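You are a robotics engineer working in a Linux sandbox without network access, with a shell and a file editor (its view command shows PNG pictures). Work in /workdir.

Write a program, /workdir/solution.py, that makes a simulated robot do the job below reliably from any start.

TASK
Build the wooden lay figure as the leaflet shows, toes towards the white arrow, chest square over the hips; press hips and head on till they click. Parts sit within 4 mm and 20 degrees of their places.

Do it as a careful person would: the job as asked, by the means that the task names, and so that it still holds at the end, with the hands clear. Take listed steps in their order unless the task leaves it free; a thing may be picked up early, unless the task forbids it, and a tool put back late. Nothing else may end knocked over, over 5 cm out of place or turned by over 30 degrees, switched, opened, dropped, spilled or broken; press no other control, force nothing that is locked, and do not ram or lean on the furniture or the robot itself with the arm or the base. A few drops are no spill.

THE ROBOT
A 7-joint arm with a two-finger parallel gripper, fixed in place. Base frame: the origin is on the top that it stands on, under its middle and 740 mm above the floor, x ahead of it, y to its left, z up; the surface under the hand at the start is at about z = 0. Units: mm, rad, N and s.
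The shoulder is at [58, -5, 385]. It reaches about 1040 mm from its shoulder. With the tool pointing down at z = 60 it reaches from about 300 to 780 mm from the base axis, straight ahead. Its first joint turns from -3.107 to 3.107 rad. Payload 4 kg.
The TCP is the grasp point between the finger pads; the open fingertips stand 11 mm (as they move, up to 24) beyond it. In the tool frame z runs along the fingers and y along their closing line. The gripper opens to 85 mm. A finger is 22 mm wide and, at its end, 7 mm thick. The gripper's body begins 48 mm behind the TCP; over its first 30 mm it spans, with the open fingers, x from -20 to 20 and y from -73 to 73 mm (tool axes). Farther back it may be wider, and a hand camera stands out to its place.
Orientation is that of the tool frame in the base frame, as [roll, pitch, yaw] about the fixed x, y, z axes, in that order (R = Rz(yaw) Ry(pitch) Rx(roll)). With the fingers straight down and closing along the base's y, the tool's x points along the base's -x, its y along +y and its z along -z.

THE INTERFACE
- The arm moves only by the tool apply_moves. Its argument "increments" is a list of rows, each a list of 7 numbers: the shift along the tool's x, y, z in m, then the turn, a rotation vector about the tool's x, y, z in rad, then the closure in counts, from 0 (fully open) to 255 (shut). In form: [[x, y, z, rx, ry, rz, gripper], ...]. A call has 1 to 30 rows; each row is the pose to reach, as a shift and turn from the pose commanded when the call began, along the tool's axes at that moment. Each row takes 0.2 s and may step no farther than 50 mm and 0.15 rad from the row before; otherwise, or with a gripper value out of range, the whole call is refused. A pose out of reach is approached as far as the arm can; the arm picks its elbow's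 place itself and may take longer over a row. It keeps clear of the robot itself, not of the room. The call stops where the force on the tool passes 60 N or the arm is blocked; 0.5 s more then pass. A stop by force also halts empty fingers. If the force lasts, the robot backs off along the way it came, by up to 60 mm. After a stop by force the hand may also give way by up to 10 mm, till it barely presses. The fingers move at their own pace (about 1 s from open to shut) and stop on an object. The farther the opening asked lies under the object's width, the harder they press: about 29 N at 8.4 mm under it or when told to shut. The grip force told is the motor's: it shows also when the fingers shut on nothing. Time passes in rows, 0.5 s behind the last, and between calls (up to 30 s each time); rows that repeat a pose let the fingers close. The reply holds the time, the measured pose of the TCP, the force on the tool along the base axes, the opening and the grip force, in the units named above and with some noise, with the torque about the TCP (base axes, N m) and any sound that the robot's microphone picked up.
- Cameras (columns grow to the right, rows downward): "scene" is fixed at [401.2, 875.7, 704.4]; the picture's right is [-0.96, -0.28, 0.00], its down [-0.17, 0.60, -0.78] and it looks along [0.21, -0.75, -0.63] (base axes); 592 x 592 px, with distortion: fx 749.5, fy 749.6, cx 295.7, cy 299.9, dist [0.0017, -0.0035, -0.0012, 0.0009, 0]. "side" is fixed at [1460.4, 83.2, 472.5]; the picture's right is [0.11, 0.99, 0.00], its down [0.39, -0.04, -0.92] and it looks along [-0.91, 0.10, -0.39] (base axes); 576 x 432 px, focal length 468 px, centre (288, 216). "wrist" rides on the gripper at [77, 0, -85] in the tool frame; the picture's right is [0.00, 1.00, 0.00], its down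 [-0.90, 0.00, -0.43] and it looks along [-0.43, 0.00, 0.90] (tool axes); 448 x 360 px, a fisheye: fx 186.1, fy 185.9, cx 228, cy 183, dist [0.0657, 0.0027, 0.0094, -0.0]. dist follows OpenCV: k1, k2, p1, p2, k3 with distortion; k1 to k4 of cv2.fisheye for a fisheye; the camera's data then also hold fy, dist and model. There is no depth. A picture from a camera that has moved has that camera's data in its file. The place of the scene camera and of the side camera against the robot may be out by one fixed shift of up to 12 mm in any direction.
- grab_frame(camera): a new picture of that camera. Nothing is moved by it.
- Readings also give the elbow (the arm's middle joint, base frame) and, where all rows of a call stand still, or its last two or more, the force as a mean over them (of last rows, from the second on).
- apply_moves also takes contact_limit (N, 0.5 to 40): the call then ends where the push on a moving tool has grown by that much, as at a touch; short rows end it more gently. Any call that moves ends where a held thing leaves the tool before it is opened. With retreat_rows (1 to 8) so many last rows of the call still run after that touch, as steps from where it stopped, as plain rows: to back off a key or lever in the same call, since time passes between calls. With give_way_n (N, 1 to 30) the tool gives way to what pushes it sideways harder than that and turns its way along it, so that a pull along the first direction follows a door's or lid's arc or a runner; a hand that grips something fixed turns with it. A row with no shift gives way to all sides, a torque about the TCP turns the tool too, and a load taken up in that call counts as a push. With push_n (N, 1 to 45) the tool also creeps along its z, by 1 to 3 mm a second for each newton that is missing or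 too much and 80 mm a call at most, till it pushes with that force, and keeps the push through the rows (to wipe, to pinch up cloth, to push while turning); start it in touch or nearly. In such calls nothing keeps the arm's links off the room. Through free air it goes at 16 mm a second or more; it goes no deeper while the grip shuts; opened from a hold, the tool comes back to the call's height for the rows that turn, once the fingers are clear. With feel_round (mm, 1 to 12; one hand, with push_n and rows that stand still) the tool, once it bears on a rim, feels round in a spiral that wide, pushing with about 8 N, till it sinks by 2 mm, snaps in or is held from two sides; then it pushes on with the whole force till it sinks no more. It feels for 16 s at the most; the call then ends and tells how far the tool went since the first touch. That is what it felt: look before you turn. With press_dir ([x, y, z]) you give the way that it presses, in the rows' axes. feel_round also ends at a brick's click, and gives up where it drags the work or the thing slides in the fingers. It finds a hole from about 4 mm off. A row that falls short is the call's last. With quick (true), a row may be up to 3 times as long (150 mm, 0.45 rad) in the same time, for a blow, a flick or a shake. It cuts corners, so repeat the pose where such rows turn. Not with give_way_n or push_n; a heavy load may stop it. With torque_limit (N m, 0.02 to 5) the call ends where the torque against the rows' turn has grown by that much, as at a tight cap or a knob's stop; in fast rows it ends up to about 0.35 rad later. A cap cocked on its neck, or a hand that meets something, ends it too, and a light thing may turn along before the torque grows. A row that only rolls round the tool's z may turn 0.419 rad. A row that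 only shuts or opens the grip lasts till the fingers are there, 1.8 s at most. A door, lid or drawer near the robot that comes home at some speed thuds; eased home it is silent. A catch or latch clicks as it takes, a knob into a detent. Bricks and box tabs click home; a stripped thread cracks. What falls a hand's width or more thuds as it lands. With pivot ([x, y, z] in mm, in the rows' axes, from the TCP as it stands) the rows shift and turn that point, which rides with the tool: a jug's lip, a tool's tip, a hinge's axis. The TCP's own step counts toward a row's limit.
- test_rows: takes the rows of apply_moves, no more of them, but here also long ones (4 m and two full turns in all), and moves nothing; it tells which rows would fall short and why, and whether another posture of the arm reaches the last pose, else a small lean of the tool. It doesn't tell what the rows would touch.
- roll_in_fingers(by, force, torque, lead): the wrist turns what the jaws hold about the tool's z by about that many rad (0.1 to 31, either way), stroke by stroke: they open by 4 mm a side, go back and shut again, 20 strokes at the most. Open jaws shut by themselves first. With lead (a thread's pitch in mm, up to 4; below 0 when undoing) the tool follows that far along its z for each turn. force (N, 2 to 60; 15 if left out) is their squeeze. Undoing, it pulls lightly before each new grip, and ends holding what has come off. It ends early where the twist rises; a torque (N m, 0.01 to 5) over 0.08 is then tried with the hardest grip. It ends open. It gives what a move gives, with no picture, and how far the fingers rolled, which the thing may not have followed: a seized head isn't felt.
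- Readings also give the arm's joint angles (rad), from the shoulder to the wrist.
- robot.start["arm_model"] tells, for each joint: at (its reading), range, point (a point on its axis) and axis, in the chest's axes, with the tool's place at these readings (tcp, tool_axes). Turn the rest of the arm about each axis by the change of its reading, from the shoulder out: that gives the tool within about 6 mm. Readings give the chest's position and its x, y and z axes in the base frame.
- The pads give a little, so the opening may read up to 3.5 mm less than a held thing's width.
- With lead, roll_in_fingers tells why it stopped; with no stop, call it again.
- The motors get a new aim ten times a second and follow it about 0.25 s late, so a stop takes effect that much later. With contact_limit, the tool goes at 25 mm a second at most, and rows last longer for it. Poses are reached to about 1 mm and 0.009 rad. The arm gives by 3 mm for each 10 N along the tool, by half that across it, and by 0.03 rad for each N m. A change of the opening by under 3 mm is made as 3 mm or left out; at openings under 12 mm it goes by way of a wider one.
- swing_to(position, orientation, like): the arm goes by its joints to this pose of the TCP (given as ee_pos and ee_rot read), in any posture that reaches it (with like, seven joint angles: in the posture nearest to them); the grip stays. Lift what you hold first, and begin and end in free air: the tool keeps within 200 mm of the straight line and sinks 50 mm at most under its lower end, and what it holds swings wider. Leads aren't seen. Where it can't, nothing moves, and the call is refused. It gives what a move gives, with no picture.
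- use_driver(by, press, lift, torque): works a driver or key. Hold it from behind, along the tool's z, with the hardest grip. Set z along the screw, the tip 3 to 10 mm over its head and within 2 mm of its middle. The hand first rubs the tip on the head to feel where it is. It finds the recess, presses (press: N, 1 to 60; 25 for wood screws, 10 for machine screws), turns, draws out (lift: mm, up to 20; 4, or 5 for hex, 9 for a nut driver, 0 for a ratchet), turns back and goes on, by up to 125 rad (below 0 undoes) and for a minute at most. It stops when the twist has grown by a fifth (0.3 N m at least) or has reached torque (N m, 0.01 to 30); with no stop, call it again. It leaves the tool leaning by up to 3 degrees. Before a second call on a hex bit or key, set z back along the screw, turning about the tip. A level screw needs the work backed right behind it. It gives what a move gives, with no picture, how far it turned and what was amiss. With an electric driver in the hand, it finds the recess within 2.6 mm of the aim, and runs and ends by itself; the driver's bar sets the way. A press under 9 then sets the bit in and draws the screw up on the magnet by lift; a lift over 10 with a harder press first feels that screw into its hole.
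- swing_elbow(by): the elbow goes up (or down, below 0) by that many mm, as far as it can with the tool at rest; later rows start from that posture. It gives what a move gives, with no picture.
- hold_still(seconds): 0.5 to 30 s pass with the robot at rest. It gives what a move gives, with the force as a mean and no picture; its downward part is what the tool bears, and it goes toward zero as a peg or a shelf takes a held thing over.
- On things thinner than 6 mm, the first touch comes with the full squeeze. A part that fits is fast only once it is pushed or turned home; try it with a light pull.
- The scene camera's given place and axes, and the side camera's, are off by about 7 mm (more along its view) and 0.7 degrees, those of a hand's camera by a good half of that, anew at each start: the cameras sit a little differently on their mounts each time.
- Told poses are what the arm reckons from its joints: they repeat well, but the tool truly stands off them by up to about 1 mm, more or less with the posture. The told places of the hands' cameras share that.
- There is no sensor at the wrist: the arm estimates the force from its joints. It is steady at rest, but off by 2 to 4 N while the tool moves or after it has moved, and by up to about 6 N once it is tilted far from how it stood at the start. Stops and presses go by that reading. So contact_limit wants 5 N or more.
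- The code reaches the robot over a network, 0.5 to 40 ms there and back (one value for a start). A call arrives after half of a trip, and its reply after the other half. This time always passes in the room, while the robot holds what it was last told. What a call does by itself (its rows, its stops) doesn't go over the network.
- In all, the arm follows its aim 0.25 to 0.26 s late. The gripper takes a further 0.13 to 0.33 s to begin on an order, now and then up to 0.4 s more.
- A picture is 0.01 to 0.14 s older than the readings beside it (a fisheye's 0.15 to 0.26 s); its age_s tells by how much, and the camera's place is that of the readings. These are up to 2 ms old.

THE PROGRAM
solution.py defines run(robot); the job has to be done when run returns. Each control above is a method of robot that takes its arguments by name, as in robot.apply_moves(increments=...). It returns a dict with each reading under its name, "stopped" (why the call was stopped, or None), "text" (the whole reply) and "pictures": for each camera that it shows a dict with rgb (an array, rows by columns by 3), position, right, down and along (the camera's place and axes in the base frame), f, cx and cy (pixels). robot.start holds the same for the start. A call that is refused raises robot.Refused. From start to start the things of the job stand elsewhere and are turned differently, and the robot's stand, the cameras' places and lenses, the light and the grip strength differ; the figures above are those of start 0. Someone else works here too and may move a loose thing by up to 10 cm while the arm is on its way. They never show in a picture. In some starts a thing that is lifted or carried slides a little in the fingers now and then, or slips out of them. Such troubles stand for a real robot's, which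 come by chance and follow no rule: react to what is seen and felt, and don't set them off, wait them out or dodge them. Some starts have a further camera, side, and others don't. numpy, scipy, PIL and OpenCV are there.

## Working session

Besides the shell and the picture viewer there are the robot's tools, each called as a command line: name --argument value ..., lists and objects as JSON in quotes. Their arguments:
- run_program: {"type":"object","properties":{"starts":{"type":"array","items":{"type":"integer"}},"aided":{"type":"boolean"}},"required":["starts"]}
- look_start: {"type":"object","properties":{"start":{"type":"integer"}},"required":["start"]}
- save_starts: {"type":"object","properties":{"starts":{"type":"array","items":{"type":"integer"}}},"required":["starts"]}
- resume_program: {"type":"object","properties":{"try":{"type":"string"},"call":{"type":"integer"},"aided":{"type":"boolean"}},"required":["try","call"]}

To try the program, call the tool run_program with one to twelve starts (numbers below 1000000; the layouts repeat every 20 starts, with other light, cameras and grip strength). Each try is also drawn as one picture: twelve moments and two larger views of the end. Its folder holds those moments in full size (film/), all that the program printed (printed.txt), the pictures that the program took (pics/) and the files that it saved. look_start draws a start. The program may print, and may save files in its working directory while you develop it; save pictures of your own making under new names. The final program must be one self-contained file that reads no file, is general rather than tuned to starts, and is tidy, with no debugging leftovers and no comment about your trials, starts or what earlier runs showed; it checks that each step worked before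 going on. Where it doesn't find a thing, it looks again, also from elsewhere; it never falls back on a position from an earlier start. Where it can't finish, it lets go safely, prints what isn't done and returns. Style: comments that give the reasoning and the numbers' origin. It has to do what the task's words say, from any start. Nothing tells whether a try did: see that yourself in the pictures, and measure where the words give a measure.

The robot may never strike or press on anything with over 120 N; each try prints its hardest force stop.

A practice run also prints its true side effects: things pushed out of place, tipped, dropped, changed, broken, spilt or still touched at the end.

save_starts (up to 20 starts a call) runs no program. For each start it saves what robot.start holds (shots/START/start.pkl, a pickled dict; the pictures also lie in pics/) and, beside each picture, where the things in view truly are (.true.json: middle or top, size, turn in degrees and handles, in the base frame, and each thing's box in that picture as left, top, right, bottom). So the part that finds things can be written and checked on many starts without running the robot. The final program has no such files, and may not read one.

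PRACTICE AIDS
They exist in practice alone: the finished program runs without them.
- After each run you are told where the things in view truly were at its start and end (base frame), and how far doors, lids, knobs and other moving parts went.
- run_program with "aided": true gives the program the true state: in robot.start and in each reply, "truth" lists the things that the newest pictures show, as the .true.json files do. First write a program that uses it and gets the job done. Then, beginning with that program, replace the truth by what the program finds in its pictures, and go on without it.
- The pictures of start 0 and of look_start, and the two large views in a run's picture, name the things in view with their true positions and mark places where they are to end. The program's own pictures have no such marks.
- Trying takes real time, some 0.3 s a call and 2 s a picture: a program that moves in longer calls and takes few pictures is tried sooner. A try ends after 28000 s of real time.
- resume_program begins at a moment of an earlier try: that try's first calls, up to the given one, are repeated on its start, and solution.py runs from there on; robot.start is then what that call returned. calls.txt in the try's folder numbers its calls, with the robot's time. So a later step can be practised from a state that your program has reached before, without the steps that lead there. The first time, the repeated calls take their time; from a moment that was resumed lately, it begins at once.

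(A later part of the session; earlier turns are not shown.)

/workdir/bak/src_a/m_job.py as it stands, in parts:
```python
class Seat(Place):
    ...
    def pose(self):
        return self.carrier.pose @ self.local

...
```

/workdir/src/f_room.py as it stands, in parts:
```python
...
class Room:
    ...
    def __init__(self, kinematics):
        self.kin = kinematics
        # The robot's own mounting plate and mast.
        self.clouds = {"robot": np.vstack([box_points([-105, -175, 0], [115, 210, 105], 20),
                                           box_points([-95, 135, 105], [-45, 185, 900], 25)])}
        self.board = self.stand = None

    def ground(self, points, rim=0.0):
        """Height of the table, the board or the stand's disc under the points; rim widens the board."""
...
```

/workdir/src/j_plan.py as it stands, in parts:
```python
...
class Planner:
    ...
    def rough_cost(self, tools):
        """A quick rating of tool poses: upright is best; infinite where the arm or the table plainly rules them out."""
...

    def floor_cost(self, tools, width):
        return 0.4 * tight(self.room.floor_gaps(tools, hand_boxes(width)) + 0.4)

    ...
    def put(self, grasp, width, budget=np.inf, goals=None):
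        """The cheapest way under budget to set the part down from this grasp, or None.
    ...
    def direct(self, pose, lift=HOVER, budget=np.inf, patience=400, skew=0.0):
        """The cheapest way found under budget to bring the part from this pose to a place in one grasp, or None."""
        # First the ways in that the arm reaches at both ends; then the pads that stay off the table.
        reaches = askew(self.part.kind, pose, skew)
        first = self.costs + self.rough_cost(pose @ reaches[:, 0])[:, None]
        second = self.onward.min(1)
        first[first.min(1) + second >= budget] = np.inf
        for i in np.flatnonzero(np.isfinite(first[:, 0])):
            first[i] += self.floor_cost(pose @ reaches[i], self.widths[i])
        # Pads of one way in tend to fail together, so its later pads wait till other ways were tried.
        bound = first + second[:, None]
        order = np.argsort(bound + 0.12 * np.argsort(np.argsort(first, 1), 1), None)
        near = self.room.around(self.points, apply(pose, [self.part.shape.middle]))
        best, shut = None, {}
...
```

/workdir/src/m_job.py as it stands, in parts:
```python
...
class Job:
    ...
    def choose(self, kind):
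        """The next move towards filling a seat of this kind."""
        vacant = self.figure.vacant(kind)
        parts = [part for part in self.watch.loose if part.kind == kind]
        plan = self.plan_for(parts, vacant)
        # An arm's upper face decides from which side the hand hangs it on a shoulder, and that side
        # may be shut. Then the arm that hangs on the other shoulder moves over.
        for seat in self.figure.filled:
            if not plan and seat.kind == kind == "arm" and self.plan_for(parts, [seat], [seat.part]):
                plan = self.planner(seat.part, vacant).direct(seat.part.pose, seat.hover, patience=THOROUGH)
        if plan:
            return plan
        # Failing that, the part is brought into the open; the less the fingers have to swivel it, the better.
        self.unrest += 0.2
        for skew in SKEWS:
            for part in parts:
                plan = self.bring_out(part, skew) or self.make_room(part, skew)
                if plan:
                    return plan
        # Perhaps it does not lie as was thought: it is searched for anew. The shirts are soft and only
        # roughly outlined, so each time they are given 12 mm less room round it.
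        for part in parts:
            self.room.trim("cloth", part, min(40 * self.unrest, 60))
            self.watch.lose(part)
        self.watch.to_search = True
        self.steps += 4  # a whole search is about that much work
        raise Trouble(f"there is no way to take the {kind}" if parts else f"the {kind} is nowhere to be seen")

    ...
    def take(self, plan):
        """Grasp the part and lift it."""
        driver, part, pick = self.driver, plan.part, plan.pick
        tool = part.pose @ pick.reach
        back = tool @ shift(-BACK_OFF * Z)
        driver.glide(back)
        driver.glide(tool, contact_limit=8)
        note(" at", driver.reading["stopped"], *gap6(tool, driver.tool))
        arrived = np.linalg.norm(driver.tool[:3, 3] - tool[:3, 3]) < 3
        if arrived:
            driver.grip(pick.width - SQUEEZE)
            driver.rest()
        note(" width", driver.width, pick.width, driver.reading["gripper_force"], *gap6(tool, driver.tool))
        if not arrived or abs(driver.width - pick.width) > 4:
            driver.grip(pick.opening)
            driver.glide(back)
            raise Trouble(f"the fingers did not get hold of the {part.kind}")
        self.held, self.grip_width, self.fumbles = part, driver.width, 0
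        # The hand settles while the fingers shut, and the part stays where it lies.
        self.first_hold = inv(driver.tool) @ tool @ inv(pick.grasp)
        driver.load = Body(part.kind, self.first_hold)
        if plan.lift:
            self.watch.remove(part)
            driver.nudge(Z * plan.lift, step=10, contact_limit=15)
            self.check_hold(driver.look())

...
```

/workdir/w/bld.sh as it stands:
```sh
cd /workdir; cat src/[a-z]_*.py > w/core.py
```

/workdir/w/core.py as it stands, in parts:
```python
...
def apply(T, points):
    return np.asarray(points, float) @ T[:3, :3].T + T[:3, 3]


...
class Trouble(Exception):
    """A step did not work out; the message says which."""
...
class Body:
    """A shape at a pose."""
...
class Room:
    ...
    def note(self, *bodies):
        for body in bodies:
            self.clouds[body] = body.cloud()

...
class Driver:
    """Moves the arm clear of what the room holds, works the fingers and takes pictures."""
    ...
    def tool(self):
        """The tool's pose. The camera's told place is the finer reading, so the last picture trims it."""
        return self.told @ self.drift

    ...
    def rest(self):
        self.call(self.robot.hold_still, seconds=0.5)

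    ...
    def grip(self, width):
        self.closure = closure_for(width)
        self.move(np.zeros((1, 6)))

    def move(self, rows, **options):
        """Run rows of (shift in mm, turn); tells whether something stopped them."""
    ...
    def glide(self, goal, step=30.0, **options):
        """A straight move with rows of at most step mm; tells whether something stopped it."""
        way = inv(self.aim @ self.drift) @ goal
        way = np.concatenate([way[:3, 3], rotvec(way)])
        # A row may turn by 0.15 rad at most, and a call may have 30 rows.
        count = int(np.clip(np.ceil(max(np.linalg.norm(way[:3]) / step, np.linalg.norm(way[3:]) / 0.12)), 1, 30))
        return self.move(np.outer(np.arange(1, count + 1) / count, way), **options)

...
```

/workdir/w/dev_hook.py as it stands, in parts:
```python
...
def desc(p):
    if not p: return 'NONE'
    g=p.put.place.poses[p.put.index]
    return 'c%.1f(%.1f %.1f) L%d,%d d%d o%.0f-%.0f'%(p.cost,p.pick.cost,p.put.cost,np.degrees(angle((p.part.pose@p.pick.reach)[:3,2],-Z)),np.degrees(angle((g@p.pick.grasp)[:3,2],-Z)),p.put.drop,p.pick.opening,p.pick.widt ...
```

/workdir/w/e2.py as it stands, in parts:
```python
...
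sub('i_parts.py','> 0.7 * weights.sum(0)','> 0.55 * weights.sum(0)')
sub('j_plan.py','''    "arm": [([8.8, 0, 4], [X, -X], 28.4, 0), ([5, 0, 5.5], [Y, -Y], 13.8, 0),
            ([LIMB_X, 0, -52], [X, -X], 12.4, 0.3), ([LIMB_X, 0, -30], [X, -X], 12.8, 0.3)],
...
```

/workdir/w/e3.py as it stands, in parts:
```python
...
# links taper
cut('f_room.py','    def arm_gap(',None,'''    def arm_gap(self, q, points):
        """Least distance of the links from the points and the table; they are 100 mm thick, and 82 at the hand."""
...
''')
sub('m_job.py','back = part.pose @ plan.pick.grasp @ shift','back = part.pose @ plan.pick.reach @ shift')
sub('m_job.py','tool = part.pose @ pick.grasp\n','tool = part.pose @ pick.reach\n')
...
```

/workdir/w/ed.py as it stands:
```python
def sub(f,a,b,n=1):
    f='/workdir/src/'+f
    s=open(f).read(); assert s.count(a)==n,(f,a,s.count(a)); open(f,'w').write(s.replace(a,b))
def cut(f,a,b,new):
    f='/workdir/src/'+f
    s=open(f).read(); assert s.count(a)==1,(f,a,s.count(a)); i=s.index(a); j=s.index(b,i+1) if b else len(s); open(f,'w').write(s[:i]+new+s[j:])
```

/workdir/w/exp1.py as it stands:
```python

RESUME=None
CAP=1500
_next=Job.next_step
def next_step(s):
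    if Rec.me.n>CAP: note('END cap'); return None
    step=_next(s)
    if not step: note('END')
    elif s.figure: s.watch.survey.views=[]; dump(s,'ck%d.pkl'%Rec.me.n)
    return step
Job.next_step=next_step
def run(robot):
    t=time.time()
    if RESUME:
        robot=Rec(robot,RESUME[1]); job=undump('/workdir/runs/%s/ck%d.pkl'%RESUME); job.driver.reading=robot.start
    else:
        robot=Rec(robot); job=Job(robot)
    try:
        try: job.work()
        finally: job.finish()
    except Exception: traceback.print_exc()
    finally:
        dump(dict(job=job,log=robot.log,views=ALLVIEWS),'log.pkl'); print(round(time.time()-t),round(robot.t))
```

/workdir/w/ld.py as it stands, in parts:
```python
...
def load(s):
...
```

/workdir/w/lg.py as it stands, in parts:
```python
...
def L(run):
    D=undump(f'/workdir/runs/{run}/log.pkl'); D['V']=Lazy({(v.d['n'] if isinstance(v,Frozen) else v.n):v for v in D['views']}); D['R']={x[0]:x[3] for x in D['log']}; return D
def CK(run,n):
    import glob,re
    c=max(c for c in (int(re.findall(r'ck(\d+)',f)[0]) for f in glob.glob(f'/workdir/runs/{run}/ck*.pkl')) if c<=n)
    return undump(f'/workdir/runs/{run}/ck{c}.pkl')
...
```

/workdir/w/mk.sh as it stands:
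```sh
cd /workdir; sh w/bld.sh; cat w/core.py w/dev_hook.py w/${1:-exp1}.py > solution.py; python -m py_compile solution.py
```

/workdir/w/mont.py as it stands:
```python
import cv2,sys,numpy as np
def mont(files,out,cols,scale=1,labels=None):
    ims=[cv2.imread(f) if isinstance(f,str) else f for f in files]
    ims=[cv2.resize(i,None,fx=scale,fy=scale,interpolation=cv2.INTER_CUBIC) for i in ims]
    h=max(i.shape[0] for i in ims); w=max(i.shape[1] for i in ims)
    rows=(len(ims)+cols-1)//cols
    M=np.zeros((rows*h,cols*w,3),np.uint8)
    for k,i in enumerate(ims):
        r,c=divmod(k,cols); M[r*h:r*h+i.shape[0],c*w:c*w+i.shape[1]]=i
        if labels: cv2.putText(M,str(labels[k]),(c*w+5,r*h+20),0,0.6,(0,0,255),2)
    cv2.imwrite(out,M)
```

View /workdir/w/a.png

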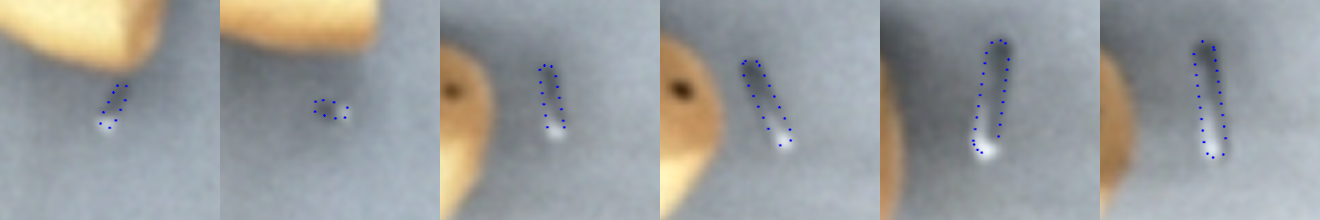

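```bash
cd /workdir/w; export OMP_NUM_THREADS=1 OPENBLAS_NUM_THREADS=1; python - <<'EOF'
from ed import *
sub('f_room.py','''        self.board = self.stand = None
''','''        self.board = self.stand = None
        self.mishaps = []  # the tool's poses in the grasps that have failed
''')
sub('j_plan.py','''    def floor_cost(self, tools, width):
''','''    def mishap_cost(self, tools):
        """What speaks against a pinch within 25 mm and 18 degrees of ones that have failed; four rule it out."""
        count = sum((np.linalg.norm(tools[:, :3, 3] - T[:3, 3], axis=1) < 25)
                    & (np.abs(tools[:, :3, 1] @ T[:3, 1]) > 0.95) for T in self.room.mishaps)
        return np.where(count < 4, 0.7 * count, np.inf)

    def floor_cost(self, tools, width):
''')
sub('j_plan.py','''        first = self.costs + self.rough_cost(pose @ reaches[:, 0])[:, None]
''','''        tools = pose @ reaches[:, 0]
        first = self.costs + (self.rough_cost(tools) + self.mishap_cost(tools))[:, None]
''')
sub('m_job.py','''            driver.glide(back)
            raise Trouble(f"the fingers''','''            driver.glide(back)
            self.room.mishaps.append(tool)
            raise Trouble(f"the fingers''')
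sub('m_job.py','''        self.watch.to_search = True
        self.steps += 4''','''        self.watch.to_search, self.room.mishaps = True, []
        self.steps += 4''')
EOF
sh bld.sh; cat > r196c.py <<'EOF'
from lg import *
job=CK('043_start196',697); job.room.mishaps=[]; job.unrest=0.1
for i in range(6):
    t=time.time(); p=job.choose('chest'); T=p.part.pose@p.pick.reach
    print(type(p.put.place).__name__,desc(p),T[:3,3],T[:3,1],'%.0fs'%(time.time()-t)); job.room.mishaps.append(T); job.unrest+=0.1
EOF
python r196c.py; awk '$1>=1270' ../runs/043_start196/notes.txt | grep "PLAN\|TROUBLE\|INJECT\|END\|found\|width" | cut -c1-130 | tail -32
```

```text
Seat c2.6(2.2 0.5) L28,52 d0 o63-58 [546.41 273.16  37.58] [ 0.05 -1.   -0.04] 3s
Seat c3.3(2.8 0.5) L28,52 d0 o63-58 [546.41 273.16  37.58] [ 0.05 -1.   -0.04] 6s
Place c3.2(1.5 0.4) L9,9 d0 o62-50 [523.65 271.92  40.53] [-0.99 -0.04 -0.16] 6s
Seat c4.5(3.8 0.8) L28,52 d0 o63-58 [546.41 273.16  37.58] [ 0.05 -1.   -0.04] 8s
Seat c5.1(3.9 1.2) L21,60 d0 o63-58 [545.04 273.06  38.22] [ 0.05 -1.   -0.04] 7s
Place c4.7(2.4 0.5) L10,12 d0 o62-50 [523.57 273.97  40.49] [-0.99 -0.04 -0.16] 8s
1277 PLAN chest Seat c2.8(2.3 0.5) L28,52 d0 o63-58
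1293  width 63.2 57.8 0.6 [2.62 0.38 5.88] [-0.2   0.26 -0.08]
1295 TROUBLE the fingers did not get hold of the chest 
1295 PLAN chest Seat c3.1(1.6 1.5) L13,67 d0 o63-58
1311  width 62.8 57.8 0.0 [2.11 0.93 8.24] [-0.03 -0.05  0.18]
1313 TROUBLE the fingers did not get hold of the chest 
1313 PLAN chest Seat c3.0(2.2 0.8) L28,52 d0 o63-58
1331  width 57.6 57.8 26.6 [-0.4   0.09  0.2 ] [-0.   -0.05  0.01]
1362 MEND chest 0.0 -4.48 False False
1362 PLAN c0.0(0.0 0.0) L0,0 d0 o47-35
1381  width 34.4 34.6 26.3 [-0.06 -0.13  0.27] [ 0.02 -0.06 -0.07]
1393 PLAN arm Seat c4.0(2.3 1.7) L51,37 d12 o40-28
1414  width 28.0 28.4 21.5 [-0.37 -0.29 -0.39] [-0.03  0.18  0.2 ]
1421 INJECT drop arm [-39.71  14.65  -0.  ] 40.0
1424 TROUBLE the arm slipped out of the fingers 
1440 found arm 0.95 [358.94 400.85  11.42] [0.42 0.91 0.02]
1440 PLAN arm Place c7.6(3.6 0.3) L2,22 d0 o38-33
1458  width 34.0 33.0 24.2 [ 0.06  0.08 -0.34] [-0.14 -0.13  0.19]
1470 PLAN arm Seat c3.6(2.4 1.3) L58,30 d12 o40-28
1489  width 28.0 28.4 21.8 [ 0.6   0.01 -0.12] [0.06 0.15 0.09]
1521 PLAN arm Seat c1.4(1.2 0.2) L9,7 d2 o26-14
1539  width 14.0 13.8 23.8 [-0.49  0.44 -0.18] [ 0.28 -0.03  0.02]
1571 PLAN arm Place c8.7(3.7 0.7) L38,37 d0 o41-33
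1590  width 34.0 33.0 24.1 [-0.11  0.14 -0.23] [-0.22 -0.12 -0.08]
1605 PLAN arm Seat c4.3(2.6 1.7) L51,37 d12 o40-28
1626  width 28.0 28.4 21.3 [-0.46 -0.07 -0.54] [-0.11  0.11 -0.14]
1638 INJECT drop arm [ 45.28 -12.38  -0.  ] 140.0
1641 TROUBLE the arm slipped out of the fingers 
1686 found arm 0.97 [567.49 372.66  15.47] [ 0.05 -1.    0.02]
1686 PLAN arm Seat c1.4(1.2 0.2) L9,7 d2 o26-14
1704  width 14.0 13.8 23.7 [-0.17  0.16 -0.59] [-0.09  0.2   0.18]
1736 END cap
```

```bash
cd /workdir/w; export OMP_NUM_THREADS=1 OPENBLAS_NUM_THREADS=1; cat > exp7.py <<'EOF'

# fault injection: drops on the way
import random
RND=None; COUNT=[0]
_sw=Driver.swing_to
def swing_to(d,posture):
    global RND
    _sw(d,posture)
    if RND is None: RND=random.Random(int(abs(d.robot.start['pictures']['scene']['position'][0])*1000))
    if d.load and d.reading['gripper_force']>5 and COUNT[0]<5 and RND.random()<0.09:
        COUNT[0]+=1; w=d.closure; b=Body(d.load.kind,d.tool@d.load.pose)
        note('INJECT drop',b.kind,np.round(apply(inv(d.room.board.pose),b.middle)))
        d.grip(d.width+10); d.closure=w; d.move(np.zeros((1,6))); d.rest()
        raise Trouble('injected')
Driver.swing_to=swing_to
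EOF
sed 's/CAP=1500/CAP=1900/' exp1.py >> exp7.py; sh mk.sh exp7
```

```text
(no output)
```

run_program --starts '[199,187,185,188,184,186]' --aided true

```text
start 199: the program ran to its end; ended at 2188 s after 1343 calls; force stops 0; side effects: none; picture: runs/044_start199/film.png
truly, at the start (base frame, mm): figure shin middle [753.0, 71.0, 40.0], turned 57.0 degrees; figure thigh middle [698.0, -60.0, 37.0], turned 28.0 degrees; figure shin middle [566.0, -73.0, 40.0], turned -68.0 degrees; figure thigh middle [605.0, 293.0, 28.0], turned 104.0 degrees; figure waist ball middle [739.0, -37.0, 17.0], turned 124.0 degrees; figure chest middle [689.0, 126.0, 34.0], turned -150.0 degrees; figure arm middle [476.0, 373.0, 15.0], turned 15.0 degrees; figure arm middle [543.0, 370.0, 6.0], turned -142.0 degrees; figure hips middle [735.0, -196.0, 14.0], turned -130.0 degrees; figure head middle [391.0, 368.0, 21.0], turned 41.0 degrees; lay figure leaflet middle [382.0, -139.0, 133.0], turned 142.0 degrees; figure stand middle [562.0, 95.0, 80.0], turned 135.0 degrees; lay figure board middle [576.0, 110.0, 55.0], turned 135.0 degrees
truly, at the end (base frame, mm): figure shin middle [579.0, 93.0, 56.0], turned 135.0 degrees; figure thigh middle [572.0, 86.0, 115.0], turned -54.0 degrees; figure shin middle [561.0, 112.0, 56.0], turned 134.0 degrees; figure thigh middle [554.0, 105.0, 115.0], turned 148.0 degrees; figure waist ball middle [563.0, 95.0, 179.0], turned -106.0 degrees; figure chest middle [562.0, 95.0, 212.0], turned -157.0 degrees; figure arm middle [476.0, 373.0, 15.0], turned 15.0 degrees; figure arm middle [543.0, 370.0, 6.0], turned -142.0 degrees; figure hips middle [562.0, 95.0, 194.0], turned 134.0 degrees; figure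 head middle [391.0, 368.0, 21.0], turned 45.0 degrees; lay figure leaflet middle [382.0, -139.0, 133.0], turned 142.0 degrees
Setback: injected.
Setback: the thigh slipped out of the fingers.
Setback: injected.
Setback: the hips slipped out of the fingers.
Setback: injected.
Setback: the chest slipped out of the fingers.
Setback: the chest is nowhere to be seen.
Setback: the chest is nowhere to be seen.
Setback: the chest is nowhere to be seen.
Setback: the chest is nowhere to be seen.
Setback: the chest is nowhere to be seen.
Setback: the chest is nowhere to be seen.
Setback: the chest is nowhere to be seen.
Setback: the robot refused a swing (it found no way there; nothing moved).
Not done: chest not put on; arm not put on; arm not put on; head not put on.
2179 1791

start 187: the program ran to its end; ended at 2250 s after 1322 calls; force stops 0; side effects: figure waist on the floor; picture: runs/044_start187/film.png
truly, at the start (base frame, mm): figure shin middle [441.0, 57.0, 40.0], turned -29.0 degrees; figure thigh middle [648.0, 73.0, 10.0], turned -76.0 degrees; figure shin middle [363.0, 329.0, 40.0], turned -168.0 degrees; figure thigh middle [385.0, 461.0, 37.0], turned -86.0 degrees; figure waist ball middle [564.0, 32.0, 8.0], turned 139.0 degrees; figure chest middle [581.0, 334.0, 34.0], turned -109.0 degrees; figure arm middle [378.0, 662.0, 15.0], turned 83.0 degrees; figure arm middle [488.0, 555.0, 15.0], turned -116.0 degrees; figure hips middle [663.0, 174.0, 11.0], turned 46.0 degrees; figure head middle [486.0, 605.0, 21.0], turned 50.0 degrees; lay figure leaflet middle [173.0, 414.0, 133.0], turned 82.0 degrees; figure stand middle [465.0, 370.0, 80.0], turned 90.0 degrees; lay figure board middle [485.0, 370.0, 55.0], turned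 90.0 degrees; folded yellow t-shirt middle [320.0, 850.0, 37.0], turned 91.0 degrees
truly, at the end (base frame, mm): figure shin middle [476.0, 385.0, 56.0], turned 97.0 degrees; figure thigh middle [465.0, 359.0, 115.0], turned 104.0 degrees; figure shin middle [476.0, 358.0, 56.0], turned 88.0 degrees; figure thigh middle [465.0, 384.0, 115.0], turned 74.0 degrees; figure waist ball middle [519.0, 497.0, -728.0], turned 29.0 degrees; figure chest middle [581.0, 334.0, 34.0], turned -109.0 degrees; figure arm middle [378.0, 662.0, 15.0], turned 83.0 degrees; figure arm middle [488.0, 555.0, 15.0], turned -116.0 degrees; figure hips middle [465.0, 371.0, 194.0], turned 90.0 degrees; figure head middle [487.0, 606.0, 22.0], turned 44.0 degrees; lay figure leaflet middle [173.0, 414.0, 133.0], turned 82.0 degrees
Setback: injected.
Setback: the shin slipped out of the fingers.
Setback: a swing ended early (the held thing left the tool; the commanded pose is now the measured one).
Setback: the hips slipped out of the fingers.
Setback: injected.
Setback: the ball slipped out of the fingers.
Setback: the ball does not lie as was thought.
Setback: there is no way to take the ball.
Setback: the ball does not lie as was thought.
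Setback: the ball is nowhere to be seen.
Setback: something has been moved.
Setback: the ball does not lie as was thought.
Setback: the ball does not lie as was thought.
Setback: there is no way to take the ball.
Setback: the ball does not lie as was thought.
Setback: the ball does not lie as was thought.
Setback: something has been moved.
Setback: the ball is nowhere to be seen.
Not done: ball not put on; chest not put on; arm not put on; arm not put on; head not put on.
2374 1897

start 185: the program ran to its end; ended at 1157 s after 808 calls; force stops 0; side effects: none; picture: runs/044_start185/film.png
truly, at the start (base frame, mm): figure shin middle [741.0, -51.0, 40.0], turned 150.0 degrees; figure thigh middle [762.0, -208.0, 37.0], turned -37.0 degrees; figure shin middle [544.0, 146.0, 40.0], turned 42.0 degrees; figure thigh middle [572.0, -125.0, 37.0], turned 101.0 degrees; figure waist ball middle [862.0, -114.0, 17.0], turned 59.0 degrees; figure chest middle [663.0, 109.0, 34.0], turned -167.0 degrees; figure arm middle [261.0, 180.0, 14.0], turned 40.0 degrees; figure arm middle [505.0, 231.0, 15.0], turned -132.0 degrees; figure hips middle [747.0, -271.0, 15.0], turned 71.0 degrees; figure head middle [383.0, 221.0, 21.0], turned 128.0 degrees; lay figure leaflet middle [397.0, -189.0, 133.0], turned 128.0 degrees
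truly, at the end (base frame, mm): figure shin middle [562.0, 41.0, 56.0], turned 137.0 degrees; figure thigh middle [573.0, 16.0, 115.0], turned 98.0 degrees; figure shin middle [580.0, 23.0, 56.0], turned 136.0 degrees; figure thigh middle [555.0, 34.0, 115.0], turned 101.0 degrees; figure waist ball middle [564.0, 25.0, 179.0], turned -16.0 degrees; figure chest middle [563.0, 24.0, 212.0], turned -43.0 degrees; figure arm middle [585.0, 4.0, 196.0], turned -42.0 degrees; figure arm middle [542.0, 45.0, 196.0], turned 135.0 degrees; figure hips middle [563.0, 25.0, 194.0], turned 134.0 degrees; figure head middle [563.0, 24.0, 260.0], turned -105.0 degrees; figure stand middle [563.0, 25.0, 80.0], turned 136.0 degrees; lay figure leaflet middle [397.0, -189.0, 133.0], turned 128.0 degrees; lay figure board middle [576.0, 39.0, 55.0], turned 135.0 degrees
Setback: a swing ended early (the held thing left the tool; the commanded pose is now the measured one).
Setback: the thigh slipped out of the fingers.
Setback: injected.
Setback: the hips slipped out of the fingers.
Setback: injected.
Setback: the arm slipped out of the fingers.
The figure is built.
1421 1166

start 188: the program ran to its end; ended at 2661 s after 1564 calls; force stops 0; side effects: figure hips on the floor; picture: runs/044_start188/film.png
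truly, at the start (base frame, mm): figure shin middle [593.0, 126.0, 40.0], turned 66.0 degrees; figure thigh middle [648.0, 43.0, 10.0], turned -94.0 degrees; figure shin middle [447.0, 162.0, 40.0], turned 10.0 degrees; figure thigh middle [586.0, 388.0, 37.0], turned 121.0 degrees; figure waist ball middle [484.0, -40.0, 17.0], turned -87.0 degrees; figure chest middle [611.0, 311.0, 34.0], turned -179.0 degrees; figure arm middle [437.0, 475.0, 15.0], turned -130.0 degrees; figure arm middle [524.0, 461.0, 15.0], turned -157.0 degrees; figure hips middle [347.0, -48.0, 17.0], turned -116.0 degrees; figure head middle [503.0, 553.0, 21.0], turned -12.0 degrees; yellow t-shirt middle [314.0, -201.0, 32.0], its own corners (two of the hem, then the upper outer ends) [[300.0, -116.0, 2.0], [318.0, -193.0, 1.0], [216.0, -249.0, 1.0], [388.0, -144.0, 1.0]], the middle of its top edge [286.0, -291.0, 2.0], 20% lying open
truly, at the end (base frame, mm): figure shin middle [476.0, 283.0, 56.0], turned 90.0 degrees; figure thigh middle [464.0, 257.0, 115.0], turned -29.0 degrees; figure shin middle [475.0, 257.0, 56.0], turned 89.0 degrees; figure thigh middle [464.0, 283.0, 115.0], turned -93.0 degrees; figure waist ball middle [484.0, -40.0, 17.0], turned -87.0 degrees; figure chest middle [611.0, 311.0, 34.0], turned -179.0 degrees; figure arm middle [437.0, 475.0, 15.0], turned -130.0 degrees; figure arm middle [524.0, 461.0, 15.0], turned -157.0 degrees; figure hips middle [1247.0, -363.0, -730.0], turned -28.0 degrees; figure head middle [503.0, 553.0, 22.0], turned -10.0 degrees; lay figure leaflet middle [184.0, 348.0, 133.0], turned 75.0 degrees
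Setback: a swing ended early (the held thing left the tool; the commanded pose is now the measured one).
Setback: the hips slipped out of the fingers.
Setback: something has been moved.
Setback: the hips is nowhere to be seen.
Setback: there is no way to take the hips.
Setback: the hips does not lie as was thought.
Setback: the hips does not lie as was thought.
Setback: something has been moved.
Setback: the hips does not lie as was thought.
Setback: the hips does not lie as was thought.
Setback: the hips does not lie as was thought.
Setback: the hips is nowhere to be seen.
Setback: the hips does not lie as was thought.
Setback: the hips is nowhere to be seen.
Not done: hips not put on; ball not put on; chest not put on; arm not put on; arm not put on; head not put on.
2794 2267

start 184: the program ran to its end; ended at 1558 s after 1012 calls; force stops 0; side effects: none; picture: runs/044_start184/film.png
truly, at the start (base frame, mm): figure shin middle [684.0, -166.0, 40.0], turned -167.0 degrees; figure thigh middle [818.0, 51.0, 37.0], turned 33.0 degrees; figure shin middle [211.0, 214.0, 9.0], turned 10.0 degrees; figure thigh middle [402.0, 129.0, 37.0], turned -87.0 degrees; figure waist ball middle [859.0, -57.0, 17.0], turned 33.0 degrees; figure chest middle [620.0, 234.0, 34.0], turned -165.0 degrees; figure arm middle [505.0, 363.0, 20.0], turned -92.0 degrees; figure arm middle [475.0, 371.0, 13.0], turned 104.0 degrees; figure hips middle [733.0, -12.0, 19.0], turned -130.0 degrees; figure head middle [318.0, 356.0, 12.0], turned 150.0 degrees; lay figure leaflet middle [397.0, -144.0, 133.0], turned 143.0 degrees; figure stand middle [562.0, 96.0, 80.0], turned 135.0 degrees; lay figure board middle [576.0, 110.0, 55.0], turned 135.0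 degrees
truly, at the end (base frame, mm): figure shin middle [579.0, 94.0, 56.0], turned 134.0 degrees; figure thigh middle [553.0, 105.0, 115.0], turned -164.0 degrees; figure shin middle [560.0, 112.0, 56.0], turned 137.0 degrees; figure thigh middle [571.0, 86.0, 115.0], turned 54.0 degrees; figure waist ball middle [562.0, 95.0, 179.0], turned 167.0 degrees; figure chest middle [562.0, 96.0, 212.0], turned 135.0 degrees; figure arm middle [542.0, 116.0, 196.0], turned 134.0 degrees; figure arm middle [583.0, 75.0, 196.0], turned -45.0 degrees; figure hips middle [562.0, 96.0, 194.0], turned 135.0 degrees; figure head middle [562.0, 96.0, 259.0], turned 79.0 degrees; figure stand middle [562.0, 96.0, 80.0], turned 135.0 degrees; lay figure leaflet middle [397.0, -144.0, 133.0], turned 143.0 degrees; lay figure board middle [576.0, 110.0, 55.0], turned 135.0 degrees
Setback: injected.
Setback: the thigh slipped out of the fingers.
Setback: injected.
Setback: the arm slipped out of the fingers.
Setback: the arm does not lie as was thought.
Setback: injected.
Setback: the arm slipped out of the fingers.
Setback: injected.
Setback: the arm slipped out of the fingers.
The figure is built.
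1845 1481

start 186: the program ran to its end; ended at 1938 s after 1173 calls; force stops 0; side effects: none; picture: runs/044_start186/film.png
truly, at the start (base frame, mm): figure shin middle [606.0, 30.0, 40.0], turned 130.0 degrees; figure thigh middle [379.0, 120.0, 37.0], turned 79.0 degrees; figure shin middle [614.0, 412.0, 40.0], turned 88.0 degrees; figure thigh middle [633.0, 360.0, 28.0], turned -148.0 degrees; figure waist ball middle [574.0, -45.0, 17.0], turned -155.0 degrees; figure chest middle [617.0, 291.0, 34.0], turned -52.0 degrees; figure arm middle [657.0, 461.0, 6.0], turned -159.0 degrees; figure arm middle [382.0, 470.0, 15.0], turned -19.0 degrees; figure hips middle [347.0, 2.0, 15.0], turned -168.0 degrees; figure head middle [533.0, 480.0, 21.0], turned -65.0 degrees; yellow t-shirt middle [314.0, -201.0, 32.0], its own corners (two of the hem, then the upper outer ends) [[300.0, -116.0, 2.0], [318.0, -193.0, 1.0], [216.0, -249.0, 1.0], [388.0, -144.0, 1.0]], the middle of its top edge [286.0, -291.0, 2.0], 21% lying open; figure stand middle [465.0, 270.0, 80.0], turned 90.0 degrees; lay figure board middle [485.0, 270.0, 55.0], turned 90.0 degrees
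truly, at the end (base frame, mm): figure shin middle [503.0, 282.0, 56.0], turned 80.0 degrees; figure thigh middle [494.0, 284.0, 115.0], turned -58.0 degrees; figure shin middle [499.0, 257.0, 56.0], turned 80.0 degrees; figure thigh middle [489.0, 259.0, 115.0], turned -73.0 degrees; figure waist ball middle [491.0, 271.0, 179.0], turned -77.0 degrees; figure chest middle [490.0, 271.0, 212.0], turned -98.0 degrees; figure arm middle [487.0, 242.0, 196.0], turned -95.0 degrees; figure arm middle [495.0, 300.0, 196.0], turned 81.0 degrees; figure hips middle [491.0, 271.0, 194.0], turned -101.0 degrees; figure head middle [490.0, 272.0, 260.0], turned 140.0 degrees; figure stand middle [491.0, 271.0, 80.0], turned 80.0 degrees; lay figure leaflet middle [193.0, 330.0, 133.0], turned 100.0 degrees; lay figure board middle [485.0, 270.0, 55.0], turned 90.0 degrees
Setback: injected.
Setback: the thigh slipped out of the fingers.
Setback: injected.
Setback: the hips slipped out of the fingers.
Setback: the stand is not where it was.
Setback: a swing ended early (the held thing left the tool; the commanded pose is now the measured one).
Setback: the hips slipped out of the fingers.
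Setback: injected.
Setback: the hips slipped out of the fingers.
Setback: injected.
Setback: the arm slipped out of the fingers.
Setback: injected.
Setback: the head slipped out of the fingers.
The figure is built.
2229 1739
```

```bash
cd /workdir; export OMP_NUM_THREADS=1 OPENBLAS_NUM_THREADS=1; grep -h INJECT runs/044_*/notes.txt | tr '\n' ';'; echo; awk '$1>=540' runs/044_start199/notes.txt | grep -v "follow\|hold" | head -30 | cut -c1-130; echo; grep -n -B3 -A12 "INJECT drop hips" runs/044_start186/notes.txt | cut -c1-140 | head -24; cd w; cat > r188.py <<'EOF'
from lg import *
D=L('044_start188'); job=D['job']; B=inv(job.room.board.pose)
n=[x[0] for x in D['log'] if x[3].get('stopped') and 'left' in x[3]['stopped']][0]
for m,name,k,r in D['log']:
    if n-8<=m<=n+1 and name!='grab_frame': print(m,name,r['clock'],r['ee_pos'],np.round(apply(B,r['ee_pos'])),r['joint angles'],r['gripper_width'],r['stopped'], k.get('position') and np.round(k['position']))
EOF
python r188.py
```

```text
221 INJECT drop thigh [ 90.  77. 159.];569 INJECT drop arm [ 71. -85. 386.];681 INJECT drop arm [331.   5. 267.];766 INJECT drop arm [ 68. -85.  55.];321 INJECT drop hips [-230.  -28.  100.];583 INJECT drop arm [321. 122. 359.];241 INJECT drop thigh [ 12.  18. 218.];297 INJECT drop hips [  1.  19. 242.];440 INJECT drop hips [-230.  -29.  181.];758 INJECT drop arm [-28.  -1. 305.];954 INJECT drop head [  2.  -7. 309.];86 INJECT drop shin [ 12.   9. 221.];503 INJECT drop ball [ -0.  19. 295.];195 INJECT drop thigh [-13.  19. 220.];325 INJECT drop hips [ 71. -85. 364.];482 INJECT drop chest [  1.  19. 312.];
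641 TROUBLE the chest is nowhere to be seen 
757 TROUBLE the chest is nowhere to be seen 
873 TROUBLE the chest is nowhere to be seen 
988 TROUBLE the chest is nowhere to be seen 
1104 TROUBLE the chest is nowhere to be seen 
1219 TROUBLE the chest is nowhere to be seen 
1335 TROUBLE the chest is nowhere to be seen 
1343 TROUBLE the robot refused a swing (it found no way there; nothing moved) 

77-289  at None [-0.07 -0.33 -0.5 ] [ 0.29 -0.04 -0.24]
78-291  width 51.5 52.2 21.0 [-0.07 -0.23 -0.3 ] [ 0.23 -0.05 -0.12]
79-294  hold 0.87 90.0 [ 0.14  1.17 -0.25] [-0.84  0.24  0.53] 51.5
80:297 INJECT drop hips [  1.  19. 242.]
81-300 TROUBLE injected 
82-302 LOST hips
83-302 TROUBLE the hips slipped out of the fingers 
84-322 REVIEW 4
85-322  follow 5 4 0.16 1368.0 [ 1.02  0.19 -0.22] [ 0.    0.   -0.01]
86-322  follow 5 4 0.17 1351.0 [1.13 0.17 0.01] [ 0.    0.   -2.34]
87-322 TROUBLE the stand is not where it was 
88-337  follow 5 4 0.17 1329.0 [0.08 0.06 0.7 ] [ 0.01 -0.    0.39]
89-337  follow 5 4 0.17 1377.0 [0.03 0.77 6.74] [ 0.   -0.   -0.52]
90-337  follow 5 4 0.87 1259.0 [-0.14  0.26  0.19] [-0.03 -0.04 -0.5 ]
91-360 REVIEW 4
92-360  follow 5 4 0.82 1351.0 [-0.02 -0.33  0.25] [-0.01  0.01 -0.3 ]
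--
115-433  at None [-0.58 -0.15 -0.29] [-0.02 -0.1  -0.03]
116-435  width 52.1 52.2 21.5 [-0.68 -0.25 -0.19] [ 0.1  -0.11 -0.03]
117-438  hold 0.96 98.0 [ 0.31 -0.48 -0.63] [ 0.42 -0.44  0.13] 52.1
118:440 INJECT drop hips [-230.  -29.  181.]
119-443 TROUBLE injected 
120-445 LOST hips
121-445 TROUBLE the hips slipped out of the fingers 
318 apply_moves 477.8 [548.9, 34.7, 56.3] [-235.  -64.   57.] [-1.155, 1.618, -0.955, 1.848, 0.023, 0.243, 1.895] 64.3 None None
319 apply_moves 480.1 [568.1, 68.9, 34.9] [-201.  -84.   35.] [-1.066, 1.681, -0.962, 1.808, 0.03, 0.175, 1.888] 64.3 None None
320 apply_moves 481.9 [568.0, 68.8, 34.8] [-201.  -84.   35.] [-1.066, 1.681, -0.962, 1.81, 0.03, 0.173, 1.888] 52.0 None None
321 hold_still 483.0 [568.0, 68.8, 34.8] [-201.  -84.   35.] [-1.066, 1.681, -0.962, 1.81, 0.03, 0.173, 1.888] 52.0 None None
322 apply_moves 485.1 [568.2, 68.5, 74.7] [-202.  -84.   75.] [-1.07, 1.592, -0.99, 1.866, 0.003, 0.168, 1.838] 52.0 None None
323 hold_still 486.1 [568.0, 68.8, 74.3] [-201.  -84.   74.] [-1.07, 1.593, -0.99, 1.866, 0.003, 0.168, 1.838] 52.0 None None
325 swing_to 488.1 [567.5, 68.0, 247.5] [-202.  -83.  248.] [-1.112, 1.204, -1.166, 1.976, -0.127, 0.274, 1.602] 52.0 None [568.  68. 248.]
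326 swing_to 491.5 [524.1, 165.3, 142.3] [-105.  -40.  142.] [-0.403, 1.093, -0.621, 1.499, -0.185, 0.946, 0.682] 42.8 the held thing left the tool; the commanded pose is now the measured one [519. 172. 139.]
327 hold_still 492.6 [524.6, 164.7, 142.2] [-105.  -40.  142.] [-0.405, 1.094, -0.621, 1.499, -0.185, 0.946, 0.684] 42.8 None None
```

View /workdir/runs/044_start188/film.png

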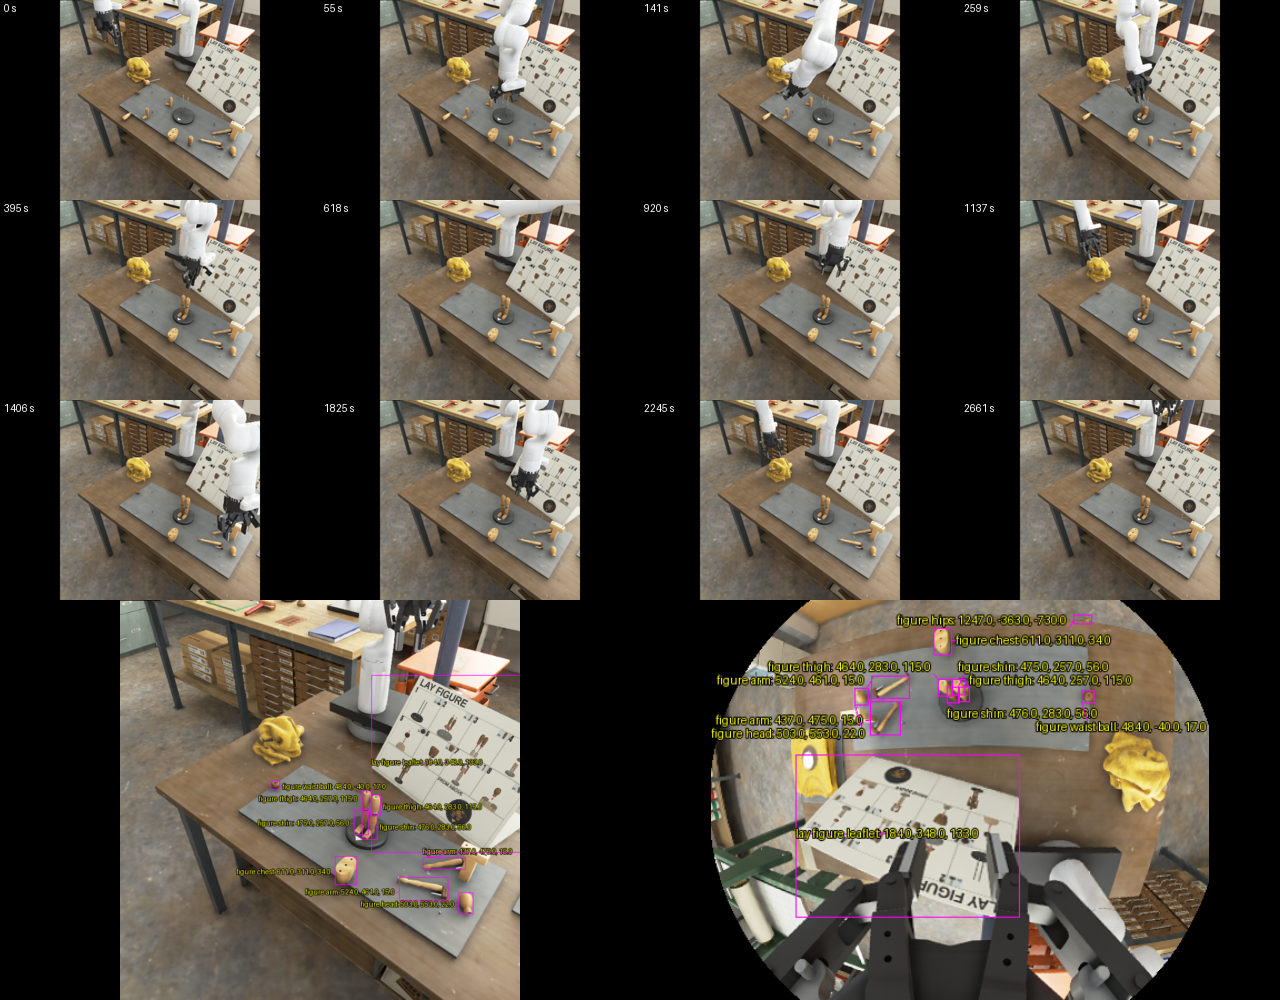

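```bash
cd /workdir; ls; ls src w bak | head -120; wc -l src/*; cat w/bld.sh; cat w/mk.sh
```

```text
__pycache__
bak
pics
runs
shots
solution.py
src
start0
w
bak:
solution_019.py
solution_026.py
solution_029.py
solution_031.py
solution_034.py
solution_keep.py
src_012
src_014
src_015
src_016
src_017
src_018
src_018b
src_019
src_026
src_028
src_029
src_031
src_034
src_a

src:
a_head.py
b_kin.py
d_shape.py
e_view.py
f_room.py
g_drive.py
h_find.py
i_parts.py
j_plan.py
k_survey.py
l_figure.py
m_job.py

w:
a.png
all.py
b.png
ba0.py
bench
bench.py
bld.sh
bx.py
cal14.pkl
cl.py
core.py
core_old.py
dbg.py
det.py
dev_hook.py
e.py
e1.py
e2.py
e3.py
e4.py
e5.py
ed.py
exp1.py
exp2.py
exp3.py
exp4.py
exp5.py
exp6.py
exp7.py
explore2.py
explore3.py
fin.py
geo.py
hd.py
hd2.py
hd3.py
hd4.py
heads.pkl
ld.py
lf.py
lg.py
m0.png
m1.png
m2.png
m3.png
mk.sh
mont.py
notes.txt
o1.txt
o2.txt
o3.txt
p1.py
p2.py
p3.py
p4.py
parts0.pkl
parts1.pkl
parts22.pkl
parts24.pkl
parts27.pkl
parts30.pkl
parts32.pkl
parts39.pkl
pl.py
ps.py
pv.py
r130.py
r130b.py
r130c.py
r144.py
r164.py
r164b.py
r164c.py
r188.py
r196.py
r196b.py
r196c.py
rect.py
reg.py
rp.py
sb.png
sb.py
sh_arm.png
   118 src/a_head.py
   122 src/b_kin.py
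   221 src/d_shape.py
   290 src/e_view.py
    83 src/f_room.py
   257 src/g_drive.py
   110 src/h_find.py
   190 src/i_parts.py
   355 src/j_plan.py
   123 src/k_survey.py
   171 src/l_figure.py
   678 src/m_job.py
  2718 total
cd /workdir; cat src/[a-z]_*.py > w/core.py
cd /workdir; sh w/bld.sh; cat w/core.py w/dev_hook.py w/${1:-exp1}.py > solution.py; python -m py_compile solution.py
```

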